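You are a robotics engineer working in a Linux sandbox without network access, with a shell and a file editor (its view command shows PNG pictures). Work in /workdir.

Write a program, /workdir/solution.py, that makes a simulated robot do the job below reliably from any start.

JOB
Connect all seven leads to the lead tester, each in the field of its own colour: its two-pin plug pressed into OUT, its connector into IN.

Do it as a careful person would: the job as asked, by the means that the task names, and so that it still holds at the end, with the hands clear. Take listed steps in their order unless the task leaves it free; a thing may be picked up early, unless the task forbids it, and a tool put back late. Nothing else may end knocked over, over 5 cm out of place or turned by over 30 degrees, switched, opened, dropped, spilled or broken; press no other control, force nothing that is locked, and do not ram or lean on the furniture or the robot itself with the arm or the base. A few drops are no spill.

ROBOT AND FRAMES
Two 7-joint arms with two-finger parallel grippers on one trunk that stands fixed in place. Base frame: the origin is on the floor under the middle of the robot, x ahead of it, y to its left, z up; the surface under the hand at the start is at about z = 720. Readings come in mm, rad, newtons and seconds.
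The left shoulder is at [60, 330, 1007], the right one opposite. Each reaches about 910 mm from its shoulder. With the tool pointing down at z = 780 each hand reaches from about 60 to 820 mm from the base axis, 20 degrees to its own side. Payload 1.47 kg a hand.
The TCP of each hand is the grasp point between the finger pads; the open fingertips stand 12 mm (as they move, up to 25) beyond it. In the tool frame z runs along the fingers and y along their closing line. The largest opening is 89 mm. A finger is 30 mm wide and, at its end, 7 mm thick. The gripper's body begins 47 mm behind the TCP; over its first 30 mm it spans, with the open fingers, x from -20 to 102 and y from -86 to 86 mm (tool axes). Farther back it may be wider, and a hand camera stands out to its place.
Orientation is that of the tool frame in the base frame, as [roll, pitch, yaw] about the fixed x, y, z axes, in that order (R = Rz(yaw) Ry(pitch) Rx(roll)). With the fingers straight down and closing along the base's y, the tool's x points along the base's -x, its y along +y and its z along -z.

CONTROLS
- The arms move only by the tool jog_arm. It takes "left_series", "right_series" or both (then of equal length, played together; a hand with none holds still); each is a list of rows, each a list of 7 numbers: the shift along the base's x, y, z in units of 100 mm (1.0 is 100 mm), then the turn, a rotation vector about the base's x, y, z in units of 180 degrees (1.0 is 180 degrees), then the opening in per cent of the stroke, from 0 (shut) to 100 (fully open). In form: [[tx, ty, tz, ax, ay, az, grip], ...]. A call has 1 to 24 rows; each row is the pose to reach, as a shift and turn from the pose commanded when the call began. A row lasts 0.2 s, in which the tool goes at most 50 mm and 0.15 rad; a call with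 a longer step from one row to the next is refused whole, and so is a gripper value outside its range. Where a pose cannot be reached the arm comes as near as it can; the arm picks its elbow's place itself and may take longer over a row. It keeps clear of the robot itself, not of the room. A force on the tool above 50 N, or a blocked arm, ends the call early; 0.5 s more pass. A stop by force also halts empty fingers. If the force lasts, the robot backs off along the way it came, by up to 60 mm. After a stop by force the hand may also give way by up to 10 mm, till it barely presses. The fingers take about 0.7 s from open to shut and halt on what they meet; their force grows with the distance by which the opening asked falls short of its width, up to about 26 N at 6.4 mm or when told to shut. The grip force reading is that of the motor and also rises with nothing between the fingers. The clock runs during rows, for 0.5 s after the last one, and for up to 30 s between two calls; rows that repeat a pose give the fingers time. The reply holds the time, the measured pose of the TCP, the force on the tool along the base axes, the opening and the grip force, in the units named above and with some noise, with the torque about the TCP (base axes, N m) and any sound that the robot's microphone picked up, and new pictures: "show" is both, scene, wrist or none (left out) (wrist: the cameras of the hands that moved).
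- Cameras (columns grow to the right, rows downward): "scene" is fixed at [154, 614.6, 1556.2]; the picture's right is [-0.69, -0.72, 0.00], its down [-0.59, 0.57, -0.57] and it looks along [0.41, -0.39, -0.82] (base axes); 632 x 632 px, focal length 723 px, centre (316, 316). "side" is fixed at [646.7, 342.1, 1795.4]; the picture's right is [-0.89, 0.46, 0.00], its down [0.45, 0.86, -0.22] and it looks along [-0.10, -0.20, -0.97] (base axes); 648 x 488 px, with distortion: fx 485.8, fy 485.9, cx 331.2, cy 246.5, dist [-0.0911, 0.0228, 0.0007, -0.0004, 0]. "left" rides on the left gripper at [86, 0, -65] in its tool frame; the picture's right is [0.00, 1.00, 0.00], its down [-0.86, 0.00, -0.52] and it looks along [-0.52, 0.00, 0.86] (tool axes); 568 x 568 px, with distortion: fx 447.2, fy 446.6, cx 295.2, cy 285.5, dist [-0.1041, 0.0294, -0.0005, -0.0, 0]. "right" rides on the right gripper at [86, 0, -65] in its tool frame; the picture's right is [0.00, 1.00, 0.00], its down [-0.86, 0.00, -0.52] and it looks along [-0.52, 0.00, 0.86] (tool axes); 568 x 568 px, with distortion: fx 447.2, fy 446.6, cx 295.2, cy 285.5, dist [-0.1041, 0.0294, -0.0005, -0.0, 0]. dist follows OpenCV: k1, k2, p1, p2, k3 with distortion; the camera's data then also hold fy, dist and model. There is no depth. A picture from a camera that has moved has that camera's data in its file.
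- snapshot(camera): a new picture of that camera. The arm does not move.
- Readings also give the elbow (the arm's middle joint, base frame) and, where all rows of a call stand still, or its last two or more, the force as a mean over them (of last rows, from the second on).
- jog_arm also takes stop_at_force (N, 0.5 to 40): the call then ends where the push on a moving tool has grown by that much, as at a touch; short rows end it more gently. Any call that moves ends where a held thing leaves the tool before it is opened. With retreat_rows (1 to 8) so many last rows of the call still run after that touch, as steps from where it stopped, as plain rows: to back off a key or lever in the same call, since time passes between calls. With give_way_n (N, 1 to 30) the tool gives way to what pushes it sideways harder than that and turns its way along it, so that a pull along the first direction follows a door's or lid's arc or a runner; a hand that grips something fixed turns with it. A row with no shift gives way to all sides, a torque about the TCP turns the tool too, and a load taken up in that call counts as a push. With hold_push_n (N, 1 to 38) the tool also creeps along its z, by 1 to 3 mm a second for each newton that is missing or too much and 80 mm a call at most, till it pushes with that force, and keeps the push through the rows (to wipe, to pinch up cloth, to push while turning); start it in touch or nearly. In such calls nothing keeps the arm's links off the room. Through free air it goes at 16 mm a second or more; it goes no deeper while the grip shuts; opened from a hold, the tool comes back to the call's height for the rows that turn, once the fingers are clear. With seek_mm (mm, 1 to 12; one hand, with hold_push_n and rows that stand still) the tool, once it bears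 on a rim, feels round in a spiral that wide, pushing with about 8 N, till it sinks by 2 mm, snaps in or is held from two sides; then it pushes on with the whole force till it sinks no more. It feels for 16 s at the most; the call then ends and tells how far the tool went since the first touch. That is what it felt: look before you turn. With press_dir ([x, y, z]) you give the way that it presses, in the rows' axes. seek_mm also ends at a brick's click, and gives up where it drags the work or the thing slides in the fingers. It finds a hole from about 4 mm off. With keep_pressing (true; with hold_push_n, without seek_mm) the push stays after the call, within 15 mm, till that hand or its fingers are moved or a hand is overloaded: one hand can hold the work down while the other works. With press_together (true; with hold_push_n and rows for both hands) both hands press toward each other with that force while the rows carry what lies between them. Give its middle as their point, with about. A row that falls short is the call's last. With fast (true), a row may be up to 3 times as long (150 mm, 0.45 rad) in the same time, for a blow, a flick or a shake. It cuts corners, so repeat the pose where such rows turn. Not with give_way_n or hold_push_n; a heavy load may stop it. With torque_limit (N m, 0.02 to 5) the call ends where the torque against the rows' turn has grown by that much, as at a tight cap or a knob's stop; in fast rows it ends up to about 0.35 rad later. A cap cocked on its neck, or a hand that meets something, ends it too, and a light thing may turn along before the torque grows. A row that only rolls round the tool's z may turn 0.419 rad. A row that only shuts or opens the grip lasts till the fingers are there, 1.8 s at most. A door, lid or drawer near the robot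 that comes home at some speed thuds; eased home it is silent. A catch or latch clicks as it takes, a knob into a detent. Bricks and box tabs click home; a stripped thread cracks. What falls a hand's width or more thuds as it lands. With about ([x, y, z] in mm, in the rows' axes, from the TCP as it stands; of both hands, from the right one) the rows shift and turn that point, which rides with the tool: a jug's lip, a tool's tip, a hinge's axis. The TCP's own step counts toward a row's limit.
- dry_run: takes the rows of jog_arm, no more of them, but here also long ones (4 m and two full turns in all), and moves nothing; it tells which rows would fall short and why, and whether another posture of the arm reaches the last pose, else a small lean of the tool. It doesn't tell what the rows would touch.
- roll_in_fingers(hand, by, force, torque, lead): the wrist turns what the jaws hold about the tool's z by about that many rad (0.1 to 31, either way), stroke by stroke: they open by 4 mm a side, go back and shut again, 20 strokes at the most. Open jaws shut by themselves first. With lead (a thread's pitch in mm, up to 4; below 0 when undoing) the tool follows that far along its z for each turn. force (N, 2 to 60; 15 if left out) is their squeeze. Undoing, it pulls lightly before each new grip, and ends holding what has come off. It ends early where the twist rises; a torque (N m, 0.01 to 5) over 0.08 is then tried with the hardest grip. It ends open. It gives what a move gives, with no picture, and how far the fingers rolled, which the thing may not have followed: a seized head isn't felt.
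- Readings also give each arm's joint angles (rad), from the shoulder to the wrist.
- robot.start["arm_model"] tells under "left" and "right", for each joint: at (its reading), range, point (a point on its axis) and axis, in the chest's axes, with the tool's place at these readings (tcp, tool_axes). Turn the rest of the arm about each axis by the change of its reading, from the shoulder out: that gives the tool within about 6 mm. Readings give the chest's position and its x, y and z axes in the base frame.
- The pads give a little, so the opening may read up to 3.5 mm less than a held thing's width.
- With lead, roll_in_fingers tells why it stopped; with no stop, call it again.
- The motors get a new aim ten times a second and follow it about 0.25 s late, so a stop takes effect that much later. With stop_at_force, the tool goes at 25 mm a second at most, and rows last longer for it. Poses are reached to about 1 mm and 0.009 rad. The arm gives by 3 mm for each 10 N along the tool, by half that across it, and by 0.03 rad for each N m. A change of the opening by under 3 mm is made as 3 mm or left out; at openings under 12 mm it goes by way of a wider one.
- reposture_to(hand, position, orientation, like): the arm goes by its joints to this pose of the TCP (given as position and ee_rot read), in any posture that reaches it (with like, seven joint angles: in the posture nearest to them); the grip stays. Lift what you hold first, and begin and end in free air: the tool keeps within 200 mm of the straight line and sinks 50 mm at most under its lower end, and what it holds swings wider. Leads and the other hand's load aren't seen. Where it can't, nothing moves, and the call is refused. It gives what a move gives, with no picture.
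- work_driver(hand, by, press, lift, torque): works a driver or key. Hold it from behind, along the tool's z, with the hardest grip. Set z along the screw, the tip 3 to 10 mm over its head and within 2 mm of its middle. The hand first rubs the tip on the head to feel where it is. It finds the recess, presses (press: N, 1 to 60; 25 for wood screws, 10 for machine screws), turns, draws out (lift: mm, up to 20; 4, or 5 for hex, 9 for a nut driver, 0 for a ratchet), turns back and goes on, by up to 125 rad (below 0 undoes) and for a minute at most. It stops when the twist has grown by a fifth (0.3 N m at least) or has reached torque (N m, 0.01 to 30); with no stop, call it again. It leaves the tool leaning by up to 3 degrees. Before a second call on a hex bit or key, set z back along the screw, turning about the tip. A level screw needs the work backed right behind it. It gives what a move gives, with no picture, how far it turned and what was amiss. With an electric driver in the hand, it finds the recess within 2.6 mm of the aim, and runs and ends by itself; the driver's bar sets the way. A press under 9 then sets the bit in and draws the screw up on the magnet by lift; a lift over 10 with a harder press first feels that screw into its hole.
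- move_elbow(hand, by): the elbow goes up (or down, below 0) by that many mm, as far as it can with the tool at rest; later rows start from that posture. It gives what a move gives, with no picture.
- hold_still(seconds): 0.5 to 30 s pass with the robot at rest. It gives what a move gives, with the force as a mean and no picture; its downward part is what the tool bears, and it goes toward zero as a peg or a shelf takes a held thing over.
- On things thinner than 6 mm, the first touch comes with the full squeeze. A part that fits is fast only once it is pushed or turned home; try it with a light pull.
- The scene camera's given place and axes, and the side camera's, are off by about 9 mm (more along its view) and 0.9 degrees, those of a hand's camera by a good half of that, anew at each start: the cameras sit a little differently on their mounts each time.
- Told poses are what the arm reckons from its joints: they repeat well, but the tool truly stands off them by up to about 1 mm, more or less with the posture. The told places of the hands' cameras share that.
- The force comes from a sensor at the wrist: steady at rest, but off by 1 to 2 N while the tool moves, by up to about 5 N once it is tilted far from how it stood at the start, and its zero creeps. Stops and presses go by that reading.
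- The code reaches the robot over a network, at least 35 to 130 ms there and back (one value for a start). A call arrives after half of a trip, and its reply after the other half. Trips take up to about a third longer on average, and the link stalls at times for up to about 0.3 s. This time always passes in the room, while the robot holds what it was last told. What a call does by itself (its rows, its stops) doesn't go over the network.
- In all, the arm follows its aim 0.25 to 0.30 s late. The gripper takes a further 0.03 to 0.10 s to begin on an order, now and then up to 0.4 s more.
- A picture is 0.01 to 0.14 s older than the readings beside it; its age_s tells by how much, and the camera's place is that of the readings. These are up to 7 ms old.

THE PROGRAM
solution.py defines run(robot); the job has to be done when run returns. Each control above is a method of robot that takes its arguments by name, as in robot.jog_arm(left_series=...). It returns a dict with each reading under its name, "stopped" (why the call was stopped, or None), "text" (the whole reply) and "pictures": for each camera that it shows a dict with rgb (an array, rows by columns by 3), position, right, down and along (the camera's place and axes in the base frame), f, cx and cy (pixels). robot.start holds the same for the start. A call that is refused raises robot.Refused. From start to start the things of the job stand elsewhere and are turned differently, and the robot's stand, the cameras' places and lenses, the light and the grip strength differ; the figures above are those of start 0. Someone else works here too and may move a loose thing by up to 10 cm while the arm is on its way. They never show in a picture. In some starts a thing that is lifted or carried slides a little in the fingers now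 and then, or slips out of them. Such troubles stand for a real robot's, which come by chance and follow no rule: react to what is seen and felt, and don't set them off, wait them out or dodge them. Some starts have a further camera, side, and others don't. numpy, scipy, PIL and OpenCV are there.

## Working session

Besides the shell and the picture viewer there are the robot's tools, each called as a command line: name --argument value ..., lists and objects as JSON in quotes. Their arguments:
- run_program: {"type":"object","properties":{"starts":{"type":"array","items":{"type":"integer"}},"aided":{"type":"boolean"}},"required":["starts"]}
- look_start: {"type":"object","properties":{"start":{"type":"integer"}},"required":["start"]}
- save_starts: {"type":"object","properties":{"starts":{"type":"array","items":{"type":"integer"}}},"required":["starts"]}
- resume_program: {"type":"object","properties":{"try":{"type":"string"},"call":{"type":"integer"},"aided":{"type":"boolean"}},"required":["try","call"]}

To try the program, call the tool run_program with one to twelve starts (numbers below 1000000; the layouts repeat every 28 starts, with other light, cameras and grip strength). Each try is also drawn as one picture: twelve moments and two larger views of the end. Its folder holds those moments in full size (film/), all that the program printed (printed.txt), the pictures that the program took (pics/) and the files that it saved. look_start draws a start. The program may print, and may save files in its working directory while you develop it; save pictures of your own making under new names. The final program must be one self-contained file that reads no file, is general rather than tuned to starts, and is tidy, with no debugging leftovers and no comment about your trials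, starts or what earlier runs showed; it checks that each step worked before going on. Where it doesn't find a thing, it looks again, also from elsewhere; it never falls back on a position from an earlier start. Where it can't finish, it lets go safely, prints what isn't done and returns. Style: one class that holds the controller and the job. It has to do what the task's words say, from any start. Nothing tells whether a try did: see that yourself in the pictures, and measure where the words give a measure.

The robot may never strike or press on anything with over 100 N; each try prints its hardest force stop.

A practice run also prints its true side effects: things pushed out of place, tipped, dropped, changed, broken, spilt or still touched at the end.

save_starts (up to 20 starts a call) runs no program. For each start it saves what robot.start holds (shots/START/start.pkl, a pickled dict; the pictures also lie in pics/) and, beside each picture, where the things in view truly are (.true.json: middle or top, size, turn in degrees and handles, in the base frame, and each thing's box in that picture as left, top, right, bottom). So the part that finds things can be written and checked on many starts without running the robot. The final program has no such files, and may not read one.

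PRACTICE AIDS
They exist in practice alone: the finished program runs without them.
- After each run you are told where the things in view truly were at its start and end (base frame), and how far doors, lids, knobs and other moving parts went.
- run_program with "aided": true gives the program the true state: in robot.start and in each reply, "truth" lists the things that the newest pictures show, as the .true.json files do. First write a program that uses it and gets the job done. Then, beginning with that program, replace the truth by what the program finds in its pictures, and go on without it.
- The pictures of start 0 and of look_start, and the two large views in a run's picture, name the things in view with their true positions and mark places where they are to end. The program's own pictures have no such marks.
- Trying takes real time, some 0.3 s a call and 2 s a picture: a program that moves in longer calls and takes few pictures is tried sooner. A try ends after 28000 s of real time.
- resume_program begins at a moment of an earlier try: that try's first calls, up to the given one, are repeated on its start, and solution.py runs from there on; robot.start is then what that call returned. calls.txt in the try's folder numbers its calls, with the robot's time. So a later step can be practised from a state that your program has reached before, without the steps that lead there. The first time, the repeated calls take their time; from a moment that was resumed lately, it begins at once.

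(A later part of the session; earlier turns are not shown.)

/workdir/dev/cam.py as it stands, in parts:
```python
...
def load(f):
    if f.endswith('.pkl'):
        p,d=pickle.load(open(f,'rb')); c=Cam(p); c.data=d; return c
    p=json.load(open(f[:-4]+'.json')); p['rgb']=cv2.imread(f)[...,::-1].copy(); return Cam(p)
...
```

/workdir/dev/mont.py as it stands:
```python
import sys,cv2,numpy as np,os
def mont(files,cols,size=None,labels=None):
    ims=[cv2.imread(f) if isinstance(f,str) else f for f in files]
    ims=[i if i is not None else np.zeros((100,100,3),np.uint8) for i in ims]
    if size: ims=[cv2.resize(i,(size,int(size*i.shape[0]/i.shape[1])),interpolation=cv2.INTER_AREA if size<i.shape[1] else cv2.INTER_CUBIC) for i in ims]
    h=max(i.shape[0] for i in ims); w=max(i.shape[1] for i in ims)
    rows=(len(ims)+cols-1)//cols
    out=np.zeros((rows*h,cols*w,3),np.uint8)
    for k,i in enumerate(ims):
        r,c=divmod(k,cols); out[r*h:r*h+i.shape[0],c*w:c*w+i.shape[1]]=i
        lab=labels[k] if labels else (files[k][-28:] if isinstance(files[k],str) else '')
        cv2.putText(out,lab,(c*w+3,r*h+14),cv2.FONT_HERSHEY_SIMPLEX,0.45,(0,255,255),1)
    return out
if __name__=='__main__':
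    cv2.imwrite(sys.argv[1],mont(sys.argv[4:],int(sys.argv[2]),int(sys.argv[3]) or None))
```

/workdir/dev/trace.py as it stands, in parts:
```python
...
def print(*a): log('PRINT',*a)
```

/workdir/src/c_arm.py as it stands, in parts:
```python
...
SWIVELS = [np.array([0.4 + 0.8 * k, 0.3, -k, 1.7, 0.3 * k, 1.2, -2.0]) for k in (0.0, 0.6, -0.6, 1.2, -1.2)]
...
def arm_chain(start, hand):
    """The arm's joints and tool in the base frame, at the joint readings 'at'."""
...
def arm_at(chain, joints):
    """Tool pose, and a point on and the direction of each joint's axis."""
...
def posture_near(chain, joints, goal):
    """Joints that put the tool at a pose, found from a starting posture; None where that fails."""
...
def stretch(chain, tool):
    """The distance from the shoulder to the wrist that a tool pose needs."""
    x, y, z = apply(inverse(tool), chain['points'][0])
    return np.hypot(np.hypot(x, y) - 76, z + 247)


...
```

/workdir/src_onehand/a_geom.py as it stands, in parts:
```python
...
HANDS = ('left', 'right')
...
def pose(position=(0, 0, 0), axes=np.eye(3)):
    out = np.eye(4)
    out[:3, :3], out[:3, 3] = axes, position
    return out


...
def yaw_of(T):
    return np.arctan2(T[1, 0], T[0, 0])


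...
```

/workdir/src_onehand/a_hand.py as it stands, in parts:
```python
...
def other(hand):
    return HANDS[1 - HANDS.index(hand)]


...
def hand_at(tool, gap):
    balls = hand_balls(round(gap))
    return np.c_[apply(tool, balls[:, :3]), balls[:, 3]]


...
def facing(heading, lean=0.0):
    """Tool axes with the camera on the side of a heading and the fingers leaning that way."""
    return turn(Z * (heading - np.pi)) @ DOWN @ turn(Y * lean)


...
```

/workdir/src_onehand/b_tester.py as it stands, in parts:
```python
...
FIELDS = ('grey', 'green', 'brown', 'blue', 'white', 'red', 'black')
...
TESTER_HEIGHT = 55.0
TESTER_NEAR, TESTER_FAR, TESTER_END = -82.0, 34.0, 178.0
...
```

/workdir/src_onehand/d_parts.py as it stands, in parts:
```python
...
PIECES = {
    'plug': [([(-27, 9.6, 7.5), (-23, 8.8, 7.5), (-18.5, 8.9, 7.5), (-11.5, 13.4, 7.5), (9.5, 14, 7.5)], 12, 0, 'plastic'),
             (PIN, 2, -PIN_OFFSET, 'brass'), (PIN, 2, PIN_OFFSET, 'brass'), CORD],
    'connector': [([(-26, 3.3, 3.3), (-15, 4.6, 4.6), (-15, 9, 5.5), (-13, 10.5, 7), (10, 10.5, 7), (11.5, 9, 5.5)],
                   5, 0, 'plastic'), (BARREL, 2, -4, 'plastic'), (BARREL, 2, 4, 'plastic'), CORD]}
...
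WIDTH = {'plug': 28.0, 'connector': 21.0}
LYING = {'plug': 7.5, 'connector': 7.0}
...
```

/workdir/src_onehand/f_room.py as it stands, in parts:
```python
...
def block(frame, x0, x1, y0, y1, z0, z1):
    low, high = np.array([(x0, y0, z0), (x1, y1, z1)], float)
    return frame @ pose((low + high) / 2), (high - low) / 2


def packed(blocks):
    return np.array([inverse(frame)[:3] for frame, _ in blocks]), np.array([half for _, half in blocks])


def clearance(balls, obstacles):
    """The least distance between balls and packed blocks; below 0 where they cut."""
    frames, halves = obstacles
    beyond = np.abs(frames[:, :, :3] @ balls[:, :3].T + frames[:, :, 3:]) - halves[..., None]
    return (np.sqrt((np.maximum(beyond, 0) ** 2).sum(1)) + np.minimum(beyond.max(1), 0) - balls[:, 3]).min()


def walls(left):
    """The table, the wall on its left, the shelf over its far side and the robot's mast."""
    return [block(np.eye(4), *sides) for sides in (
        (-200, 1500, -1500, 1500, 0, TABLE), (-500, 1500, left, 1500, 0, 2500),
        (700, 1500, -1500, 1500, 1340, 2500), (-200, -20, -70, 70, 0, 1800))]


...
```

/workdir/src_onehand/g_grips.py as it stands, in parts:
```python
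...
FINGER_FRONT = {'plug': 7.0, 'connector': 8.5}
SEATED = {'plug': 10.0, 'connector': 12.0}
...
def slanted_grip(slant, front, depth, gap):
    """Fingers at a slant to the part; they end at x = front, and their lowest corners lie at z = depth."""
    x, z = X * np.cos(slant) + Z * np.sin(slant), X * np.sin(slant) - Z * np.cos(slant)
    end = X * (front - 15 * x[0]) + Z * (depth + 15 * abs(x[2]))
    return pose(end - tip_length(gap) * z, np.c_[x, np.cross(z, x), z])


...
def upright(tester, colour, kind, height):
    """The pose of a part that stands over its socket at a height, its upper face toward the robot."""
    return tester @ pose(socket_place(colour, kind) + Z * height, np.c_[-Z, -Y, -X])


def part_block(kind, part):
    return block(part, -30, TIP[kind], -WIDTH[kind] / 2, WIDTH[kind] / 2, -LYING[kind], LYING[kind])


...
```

View /workdir/start0/pics/000_scene.png

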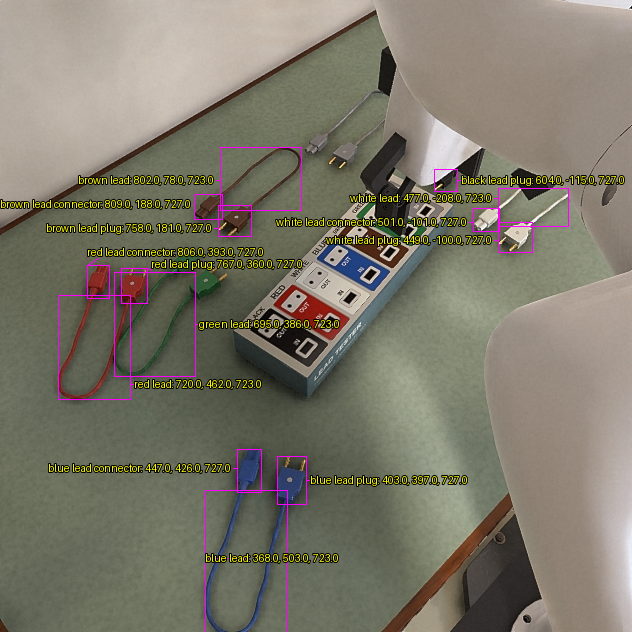

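```bash
cd /workdir && W=1400 python3 dev/sum.py 016; ls runs/016_start0 | grep -v '^v[0-9]' | grep -v state; ls runs/016_start0/film
```

```text
runs/016_start0 sim 1399 real 1530 721 calls  | brown pLm pR+ cL+ | blue pL+ [113:the hands cannot get at it]* | white pR <nosnap 125> <nosnap 128> [134:it does not go in] pLmt pLmt pLmt pLmt [197:it does not lie as it seemed to] pLmt pLmt pLmt pLm [255:the fingers have not got it] pLm [271:the fingers have not got it] | green pL+ [293:the hands cannot get at it]* | red pL+ [316:the hands cannot get at it]* | black pLm [325:the fingers have not got it] pLm [343:the fingers have not got it] pLm [357:the fingers have not got it] [365:the hands cannot get at it]* | grey pRm pR+ [405:the hands cannot get at it]* INSPECT | blue [414:the hands cannot get at it]* | white pLmt [428:it does not lie as it seemed to] pLmt pLmt pLmt [463:it does not lie as it seemed to] pLmt pLmt [481:it does not lie as it seemed to] pLmt pLm pL <nosnap 527> <nosnap 530> [536:it does not go in] pL [551:row 1 (left hand): the force on the tool changed by as much ] | green [551:the hands cannot get at it]* | red [551:the hands cannot get at it]* | black [551:the hands cannot get at it]* | grey [551:the hands cannot get at it]* INSPECT | blue [558:the hands cannot get at it]* | white pL [577:row 1 (left hand): the force on the tool changed by as much ] pL [592:row 1 (left hand): the force on the tool changed by as much ] pL [607:row 1 (left hand): the force on the tool changed by as much ] pL [622:row 1 (left hand): the force on the tool changed by as m 

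runs/016_start1 sim 2816 real 1962 1644 calls  | brown pL+ cRm [65:it does not lie as it seemed to] cRm cL+ | blue pL+ cLmt cL+ | white pR <nosnap 156>+ cL+ | green pL+ [208:the hands cannot get at it]* | red pL <nosnap 218> <nosnap 221> [227:it does not go in] pL <nosnap 246>+ cLmt cL+ | black pLm pL+ cLmt [334:it is not where it was] [364:it is not in sight] [389:it is not in sight] [418:it is not in sight] [447:it is not in sight] [476:it is not in sight] [505:it is not in sight] [534:it is not in sight] | grey pR <nosnap 546> <nosnap 549> [555:it does not go in] pR <nosnap 574> <nosnap 577> [584:it does not go in] pR <nosnap 603> <nosnap 606> [613:it does not go in] pRmt pLmt pLmt pLmt pLmt pLmt pLmt INSPECT | green [736:the hands cannot get at it]* | black [765:it is not in sight] [794:it is not in sight] [823:it is not in sight] [852:it is not in sight] [881:it is not in sight] [910:it is not in sight] [939:it is not in sight] [968:it is not in sight] [997:it is not in sight] [1026:it is not in sight] | grey pLmt pLmt pLmt pLmt pLmt pLmt pLmt pLmt pLmt pLmt INSPECT | green [1190:the hands cannot get at it]* | black [1219:it is not in sight] [1248:it is not in sight] [1277:it is not in sight] [1306:it is not in sight] [1335:it is not in sight] [1364:it is not in sight] [1393:it is not in sight] [1422:it is not in sight] [1451:it is not in sight] [1480:it is not in sight] | grey pLmt pLmt pLmt pLmt pLmt pLmt pLmt pLmt  

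runs/016_start2 sim 2890 real 1838 1569 calls  | brown pLm pR+ cRm cL+ | blue pL+ cLmt cL+ | white pR+ cL+ | green pL+ cRm cLmt cRt [266:it does not lie as it seemed to] cLmt cRm [286:it does not lie as it seemed to] cLmt cLmt cRm cRmt | red pLm pL <nosnap 389> <nosnap 392> [398:it does not go in] pLmt pLmt pLmt pLmt pLmt pLmt pLmt pLmt [521:it does not lie as it seemed to] | black pRm [526:it is not where it was] pRm pL <nosnap 563>+ cLm [601:the hands cannot get at it]* | grey pR [605:it is not where it was] pRm [622:row 1 (right hand): the force on the tool changed by as much] pRm [639:row 1 (right hand): the force on the tool changed by as much] pRm [654:row 1 (right hand): the force on the tool changed by as much] pRm [671:row 1 (right hand): the force on the tool changed by as much] pRm [686:row 1 (right hand): the force on the tool changed by as much] pRm [703:row 1 (right hand): the force on the tool changed by as much] pRm [720:row 1 (right hand): the force on the tool changed by as much] pRm [735:row 1 (right hand): the force on the tool changed by as much] pRm [752:row 1 (right hand): the force on the tool changed by as much] INSPECT | green cL [766:it does not lie as it seemed to] cRm [776:the fingers have not got it] cRmt cRm [810:the fingers have not got it] cRmt cRm cRmt cRm [881:the fingers have not got it] cLmt cRm [916:the fingers have not got it] | red pLmt [920:it is not where it was] pLmt pLmt pLmt pLm 

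runs/016_start3 sim 2438 real 2090 1208 calls  | brown [37:the hands cannot get at it]* | blue pL [43:row 4 (left hand): the arm was blocked (forearm on something] pL [58:row 1 (left hand): the arm was blocked (forearm on something] pL [75:row 2 (left hand): the arm was blocked; the commanded pose i] pL [89:row 3 (left hand): the arm was blocked (forearm on something] pL [103:row 4 (left hand): the arm was blocked (forearm on something] pL [117:row 3 (left hand): the arm was blocked (forearm on something] pL [132:row 1 (left hand): the arm was blocked (forearm on something] pL [147:row 1 (left hand): the arm was blocked (forearm on something] pL [162:row 1 (left hand): the arm was blocked (forearm on something] pL [177:row 1 (left hand): the arm was blocked (forearm on something] | white pR+ cL+ | green pL+ [237:the hands cannot get at it]* | red pLm [246:the fingers have not got it] pLm [263:the fingers have not got it] pLm [279:the fingers have not got it] pLm [296:the fingers have not got it] pLm [312:the fingers have not got it] pLm pL+ cLmt cL+ | black [390:the hands cannot get at it]* | grey pRm pR [422:it does not go in] pRmt [471:it does not lie as it seemed to] pRmt pRmt pRmt pRmt pRmt pRmt pRmt INSPECT | brown [593:the hands cannot get at it]* | blue pLm [602:row 1 (left hand): the force on the tool changed by as much ] pLm pL+ cRm [655:it does not lie as it seemed to] cLm cR [676:it does not lie as it seemed to] 

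calls.txt
film
film.png
log.txt
pics
printed.txt
solution.py
00_0s.png
01_35s.png
02_95s.png
03_145s.png
04_217s.png
05_313s.png
06_492s.png
07_680s.png
08_846s.png
09_994s.png
10_1250s.png
11_1399s.png
```

View /workdir/runs/016_start1/film.png

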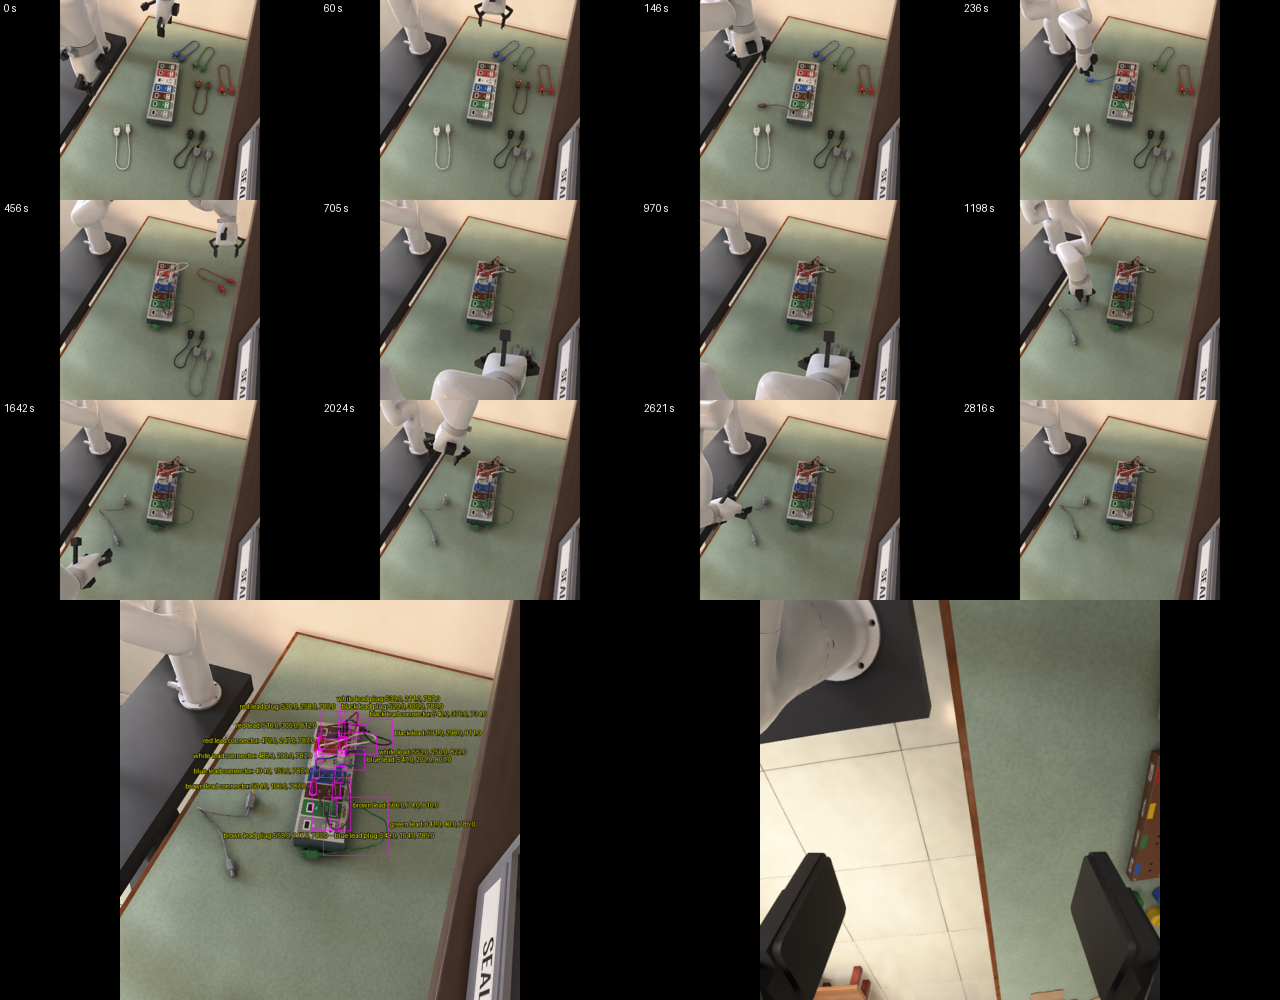

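```bash
cd /workdir && python3 - <<'E'
import sys; sys.path.insert(0,'dev')
from lib import *
st=pickle.load(open('shots/0/start.pkl','rb'))
for h in HANDS:
    m=st['arm_model'][h]
    print(h); 
    for k in m: print(k,np.array(m[k]).round(2).tolist())
L=pickle.load(open('dev/layouts.pkl','rb')); print(type(L), (list(L.items()) if isinstance(L,dict) else L)[0])
import json; print(open('shots/0/pics/000_scene.true.json').read()[:1500] if os.path.exists('shots/0/pics/000_scene.true.json') else os.listdir('shots/0/pics'))
E
```

```text
left
at [1.15, -0.51, -0.63, 2.07, -0.3, 1.51, -2.54]
range [[-3.05, 3.05], [-2.02, 2.06], [-3.05, 3.05], [-0.05, 3.16], [-3.05, 3.05], [-1.66, 3.11], [-3.05, 3.05]]
point [[60.0, 330.0, 0.0], [60.0, 330.0, 0.0], [0.6, 461.5, 255.0], [44.1, 440.7, 275.9], [343.3, 264.4, 328.1], [343.3, 264.4, 328.1], [406.3, 221.7, 231.2]]
axis [[0.0, 0.0, -1.0], [0.91, 0.41, 0.0], [0.2, -0.45, -0.87], [0.52, 0.8, -0.29], [-0.83, 0.56, 0.06], [0.56, 0.83, 0.0], [-0.0, 0.0, 1.0]]Traceback (most recent call last):
  File "<stdin>", line 7, in <module>
numpy._core._exceptions._UFuncOutputCastingError: Cannot cast ufunc 'multiply' output from dtype('float64') to dtype('bool') with casting rule 'same_kind'
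```

```bash
cd /workdir && cat > dev/k9.py <<'E'
import sys; sys.path.insert(0,'dev')
from lib import *
exec(open('dev/why.py').read())
st=pickle.load(open('shots/0/start.pkl','rb')); ch={h:arm_chain(st,h) for h in HANDS}
room=packed(walls(600))
def best(h,goal):
    out=[]
    for sw in SWIVELS:
        q=posture_near(ch[h],sw,goal)
        out.append(q)
    return out
S=pickle.load(open('runs/016_start0/state036.pkl','rb')); T=S['tester']; print(T[:3,3])
g={k:slanted_grip(np.radians(sl),FINGER_FRONT[k],-LYING[k]-2,WIDTH[k]) for k,sl in (('plug',60),('connector',45))}
for h in HANDS:
  for c in ('grey','blue','black'):
    for k in g:
        print(h,c,k,[None if q is None else q.round(1).tolist() for q in best(h,upright(T,c,k,30)@g[k])[:3]])
print('holder')
for hd in (150,180,-150,-120,-90,-45,0):
    for lean in (0,-30):
        print(hd,lean,[None if q is None else q.round(1).tolist() for q in best('left',pose((350,60,1110),facing(np.radians(hd),np.radians(lean))))[:3]])
print('taker')
for hd in (90,110,130,150,180,-150,-120):
    for lean in (-45,):
        print(hd,lean,[None if q is None else q.round(1).tolist() for q in best('left',pose((390,20,820),facing(np.radians(hd),np.radians(lean))))[:3]])
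E
python3 dev/k9.py
```

```text
[581.02 145.56 774.89]
left grey plug [[0.7, 0.5, -0.1, 1.9, -0.7, 0.5, -1.7], [1.2, 0.6, -0.6, 1.9, -0.3, 0.4, -2.0], [0.3, 0.5, 0.4, 1.9, -1.1, 0.6, -1.5]]
left grey connector [[0.9, 0.4, -0.2, 2.1, -1.3, 0.5, -1.0], [1.5, 0.6, -0.9, 2.1, -0.9, 0.3, -1.2], [0.5, 0.4, 0.3, 2.1, -1.5, 0.7, -1.0]]
left blue plug [[0.6, 0.3, -0.3, 2.3, -0.9, 0.2, -1.7], [1.1, 0.4, -0.7, 2.3, -0.5, 0.1, -2.1], [0.1, 0.3, 0.3, 2.2, -1.2, 0.4, -1.6]]
left blue connector [[0.7, 0.2, -0.2, 2.4, -1.8, 0.4, -0.8], [1.3, 0.2, -0.9, 2.4, -1.8, 0.3, -0.7], [0.1, 0.2, 0.4, 2.4, -1.8, 0.5, -0.8]]
left black plug [[0.2, 0.1, -0.2, 2.5, -1.2, 0.0, -1.8], [0.9, 0.2, -0.9, 2.5, -0.7, -0.1, -2.2], [-0.5, 0.2, 0.5, 2.4, -1.4, 0.2, -1.7]]
left black connector [[0.3, -0.0, -0.1, 2.6, -2.4, 0.3, -0.5], [0.9, -0.0, -0.7, 2.6, -2.4, 0.3, -0.5], [0.2, -0.0, -0.1, 2.6, -2.4, 0.3, -0.5]]
right grey plug [[0.6, 0.5, -0.1, 2.0, -0.7, 0.2, -2.1], [1.0, 0.5, -0.5, 2.0, -0.1, 0.2, -2.5], [0.2, 0.5, 0.4, 1.9, -1.1, 0.4, -1.9]]
right grey connector [[0.9, 0.4, -0.3, 2.1, -1.9, 0.2, -0.8], [1.7, 0.9, -1.3, 2.2, -1.1, -0.4, -1.3], [0.4, 0.4, 0.3, 2.2, -1.9, 0.4, -1.0]]
right blue plug [[0.8, 0.7, -0.0, 1.6, -0.7, 0.5, -2.0], [1.2, 0.7, -0.4, 1.7, -0.2, 0.4, -2.3], [0.5, 0.7, 0.4, 1.6, -1.0, 0.6, -1.8]]
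right blue connector [[1.1, 0.6, -0.2, 1.9, -1.4, 0.4, -1.2], [1.6, 0.7, -0.8, 2.0, -0.8, 0.1, -1.5], [0.6, 0.6, 0.3, 1.9, -1.6, 0.6, -1.1]]
right black plug [[1.0, 1.1, 0.1, 0.9, -0.6, 0.8, -2.0], [1.2, 1.1, -0.4, 1.0, -0.1, 0.8, -2.2], [0.8, 1.1, 0.5, 0.9, -1.0, 1.0, -1.9]]
right black connector [[1.1, 0.9, -0.1, 1.4, -1.0, 0.6, -1.4], [1.5, 0.9, -0.6, 1.4, -0.5, 0.5, -1.7], [0.8, 0.9, 0.4, 1.4, -1.4, 0.8, -1.3]]
holder
150 0 [[0.5, -0.3, 0.2, 1.9, 0.0, 1.5, -3.0], [1.2, -0.3, -0.4, 1.9, -0.1, 1.5, -2.8], None]
150 -30 [[0.7, -0.7, 0.1, 2.4, -0.1, 0.9, -2.8], [1.3, -0.7, -0.3, 2.4, -0.5, 1.0, -2.5], None]
180 0 [[0.5, -0.3, 0.2, 1.9, 0.0, 1.5, -2.4], [1.2, -0.3, -0.4, 1.9, -0.1, 1.5, -2.3], [-0.1, -0.4, 0.7, 1.9, 0.2, 1.5, -2.6]]
180 -30 [[0.7, -0.6, 0.2, 2.3, -0.3, 1.1, -2.2], [1.3, -0.6, -0.3, 2.3, -0.6, 1.2, -1.9], [0.1, -0.7, 0.7, 2.3, 0.1, 1.0, -2.5]]
-150 0 [[0.6, -0.3, 0.2, 1.9, 0.0, 1.5, -1.9], [1.3, -0.3, -0.4, 1.9, -0.1, 1.5, -1.8], [-0.1, -0.4, 0.7, 1.9, 0.2, 1.5, -2.1]]
-150 -30 [[0.7, -0.4, 0.3, 2.1, -0.4, 1.4, -1.6], [1.4, -0.4, -0.3, 2.0, -0.6, 1.5, -1.4], [0.0, -0.5, 0.8, 2.1, -0.1, 1.3, -1.8]]
-120 0 [[0.6, -0.3, 0.1, 1.9, 0.0, 1.5, -1.4], [1.3, -0.3, -0.4, 1.9, -0.1, 1.5, -1.2], [-0.1, -0.4, 0.7, 1.9, 0.2, 1.5, -1.6]]
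-120 -30 [[0.8, -0.1, 0.2, 1.8, -0.4, 1.7, -1.1], [1.5, -0.1, -0.4, 1.8, -0.5, 1.7, -1.0], [0.1, -0.2, 0.9, 1.8, -0.3, 1.7, -1.2]]
-90 0 [[0.6, -0.3, 0.1, 1.9, 0.0, 1.5, -0.9], [1.3, -0.3, -0.5, 1.9, -0.1, 1.5, -0.7], [-0.1, -0.4, 0.7, 1.9, 0.2, 1.5, -1.0]]
-90 -30 [[0.8, 0.1, 0.2, 1.6, -0.3, 1.9, -0.7], [1.4, 0.1, -0.5, 1.6, -0.3, 1.9, -0.7], [0.2, 0.1, 0.8, 1.6, -0.4, 2.0, -0.6]]
-45 0 [[0.6, -0.3, 0.1, 1.9, 0.0, 1.5, -0.1], [1.2, -0.3, -0.4, 1.9, -0.1, 1.5, 0.1], [-0.1, -0.4, 0.6, 1.9, 0.2, 1.5, -0.2]]
-45 -30 [[0.8, 0.2, -0.0, 1.4, -0.0, 2.1, -0.0], [1.3, 0.3, -0.7, 1.4, 0.1, 2.1, -0.1], [0.3, 0.2, 0.5, 1.4, -0.1, 2.1, 0.1]]
0 0 [[0.6, -0.3, 0.1, 1.9, 0.0, 1.5, 0.7], [1.2, -0.3, -0.4, 1.9, -0.1, 1.5, 0.8], [-0.1, -0.4, 0.7, 1.9, 0.2, 1.5, 0.6]]
0 -30 [[0.7, 0.1, -0.1, 1.5, 0.3, 2.0, 0.6], [1.3, 0.1, -0.8, 1.5, 0.4, 2.0, 0.5], [0.2, 0.1, 0.4, 1.5, 0.3, 2.0, 0.6]]
taker
90 -45 [[0.4, 0.1, 0.2, 2.5, 1.5, 0.6, 0.8], [1.2, 0.2, -0.6, 2.5, 1.6, 0.7, 0.8], [-0.2, 0.2, 0.7, 2.5, 1.5, 0.5, 0.8]]
110 -45 [[0.6, 0.1, 0.1, 2.5, 2.0, 0.4, 0.7], [2.8, -0.2, -2.1, 2.5, 2.1, 0.3, 0.6], [0.1, 0.1, 0.6, 2.5, 2.1, 0.4, 0.6]]
130 -45 [None, [1.0, 0.3, -0.4, 2.8, -0.4, -0.7, -2.9], [0.0, 0.3, 0.7, 2.8, -0.0, -0.7, 2.9]]
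150 -45 [[0.6, 0.1, 0.1, 2.5, -2.5, 0.3, -0.5], [1.3, 0.1, -0.5, 2.5, -2.6, 0.2, -0.3], [-1.3, -0.2, 2.1, 2.5, -2.8, 0.2, 0.0]]
180 -45 [[0.8, 0.1, 0.2, 2.5, -1.6, 0.6, -0.8], [1.4, 0.1, -0.5, 2.5, -1.6, 0.6, -0.8], [0.1, 0.2, 0.8, 2.5, -1.7, 0.7, -0.8]]
-150 -45 [[0.9, 0.3, 0.1, 2.3, -1.1, 1.0, -0.7], [1.5, 0.3, -0.5, 2.3, -0.9, 0.8, -0.8], [0.4, 0.4, 0.7, 2.3, -1.2, 1.1, -0.7]]
-120 -45 [[1.0, 0.5, 0.1, 2.0, -0.7, 1.3, -0.6], [1.6, 0.5, -0.5, 2.0, -0.5, 1.1, -0.8], [0.6, 0.5, 0.6, 1.9, -0.9, 1.4, -0.5]]
```

```bash
cd /workdir && cat > dev/k7.py <<'E'
import sys; sys.path.insert(0,'dev')
from lib import *
T=pickle.load(open('dev/testers.pkl','rb')); del T[23]
def G(k,sl): return slanted_grip(np.radians(sl),FINGER_FRONT[k],-LYING[k]-6,WIDTH[k])
t=T[0]; obs=packed([block(t, TESTER_NEAR - 3, TESTER_FAR + 3, -TESTER_END - 3, TESTER_END + 3, -TESTER_HEIGHT, 0),walls(600)[0]]+[part_block(k,upright(t,c,k,SEATED[k])) for c in ('brown','white') for k in PIECES])
for k in PIECES: print(k,[(sl,round(clearance(hand_at(upright(t,'blue',k,SEATED[k])@G(k,sl),WIDTH[k]+8),obs),1)) for sl in (60,48,42,36,30,24,18)])
for s,t in T.items():
    st=pickle.load(open(f'shots/{s}/start.pkl','rb')); ch={h:arm_chain(st,h) for h in HANDS}
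    def need(c,k,h,sl): return stretch(ch[h],upright(t,c,k,SEATED[k])@G(k,sl))
    row=[]
    for c in FIELDS:
        v=[max(need(c,'plug',h,42),need(c,'connector',other(h),30)) for h in HANDS]
        if max(v)>615: row.append(c+' %.0f/%.0f'%tuple(v))
    if row: print(s,t[:2,3].round(),np.degrees(yaw_of(t)).round(),' '.join(row))
ch=ch['left']
for q4 in (0.65,0.55,0.45,0.35): 
    q=np.array([0.5,0.9,0,q4,-0.5,0.8,-2]); T_,p,a=arm_at(ch,q); print(q4,np.linalg.norm(p[4]-p[0]),stretch(ch,T_))
E
python3 dev/k7.py
```

```text
plug [(60, np.float64(1.0)), (48, np.float64(1.0)), (42, np.float64(-2.1)), (36, np.float64(-4.9)), (30, np.float64(-5.7)), (24, np.float64(-5.8)), (18, np.float64(-10.3))]
connector [(60, np.float64(3.7)), (48, np.float64(3.7)), (42, np.float64(3.7)), (36, np.float64(3.7)), (30, np.float64(3.6)), (24, np.float64(2.1)), (18, np.float64(-9.7))]
5 [606.  74.] -16.0 black 625/644
6 [601. 113.] -4.0 black 596/627
15 [602. 114.] -6.0 black 607/636
19 [605. 117.] -4.0 black 602/633
21 [644.  94.] -14.0 red 605/630 black 650/674
24 [591.  67.] -16.0 black 612/629
25 [640.  84.] -6.0 black 599/633
0.65 643.7718839573222 642.7959226491895
0.55 646.987681618154 646.2263908673247
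0.45 648.5974717486789 648.0270572534849
0.35 648.5971479476598 648.1912628011389
```

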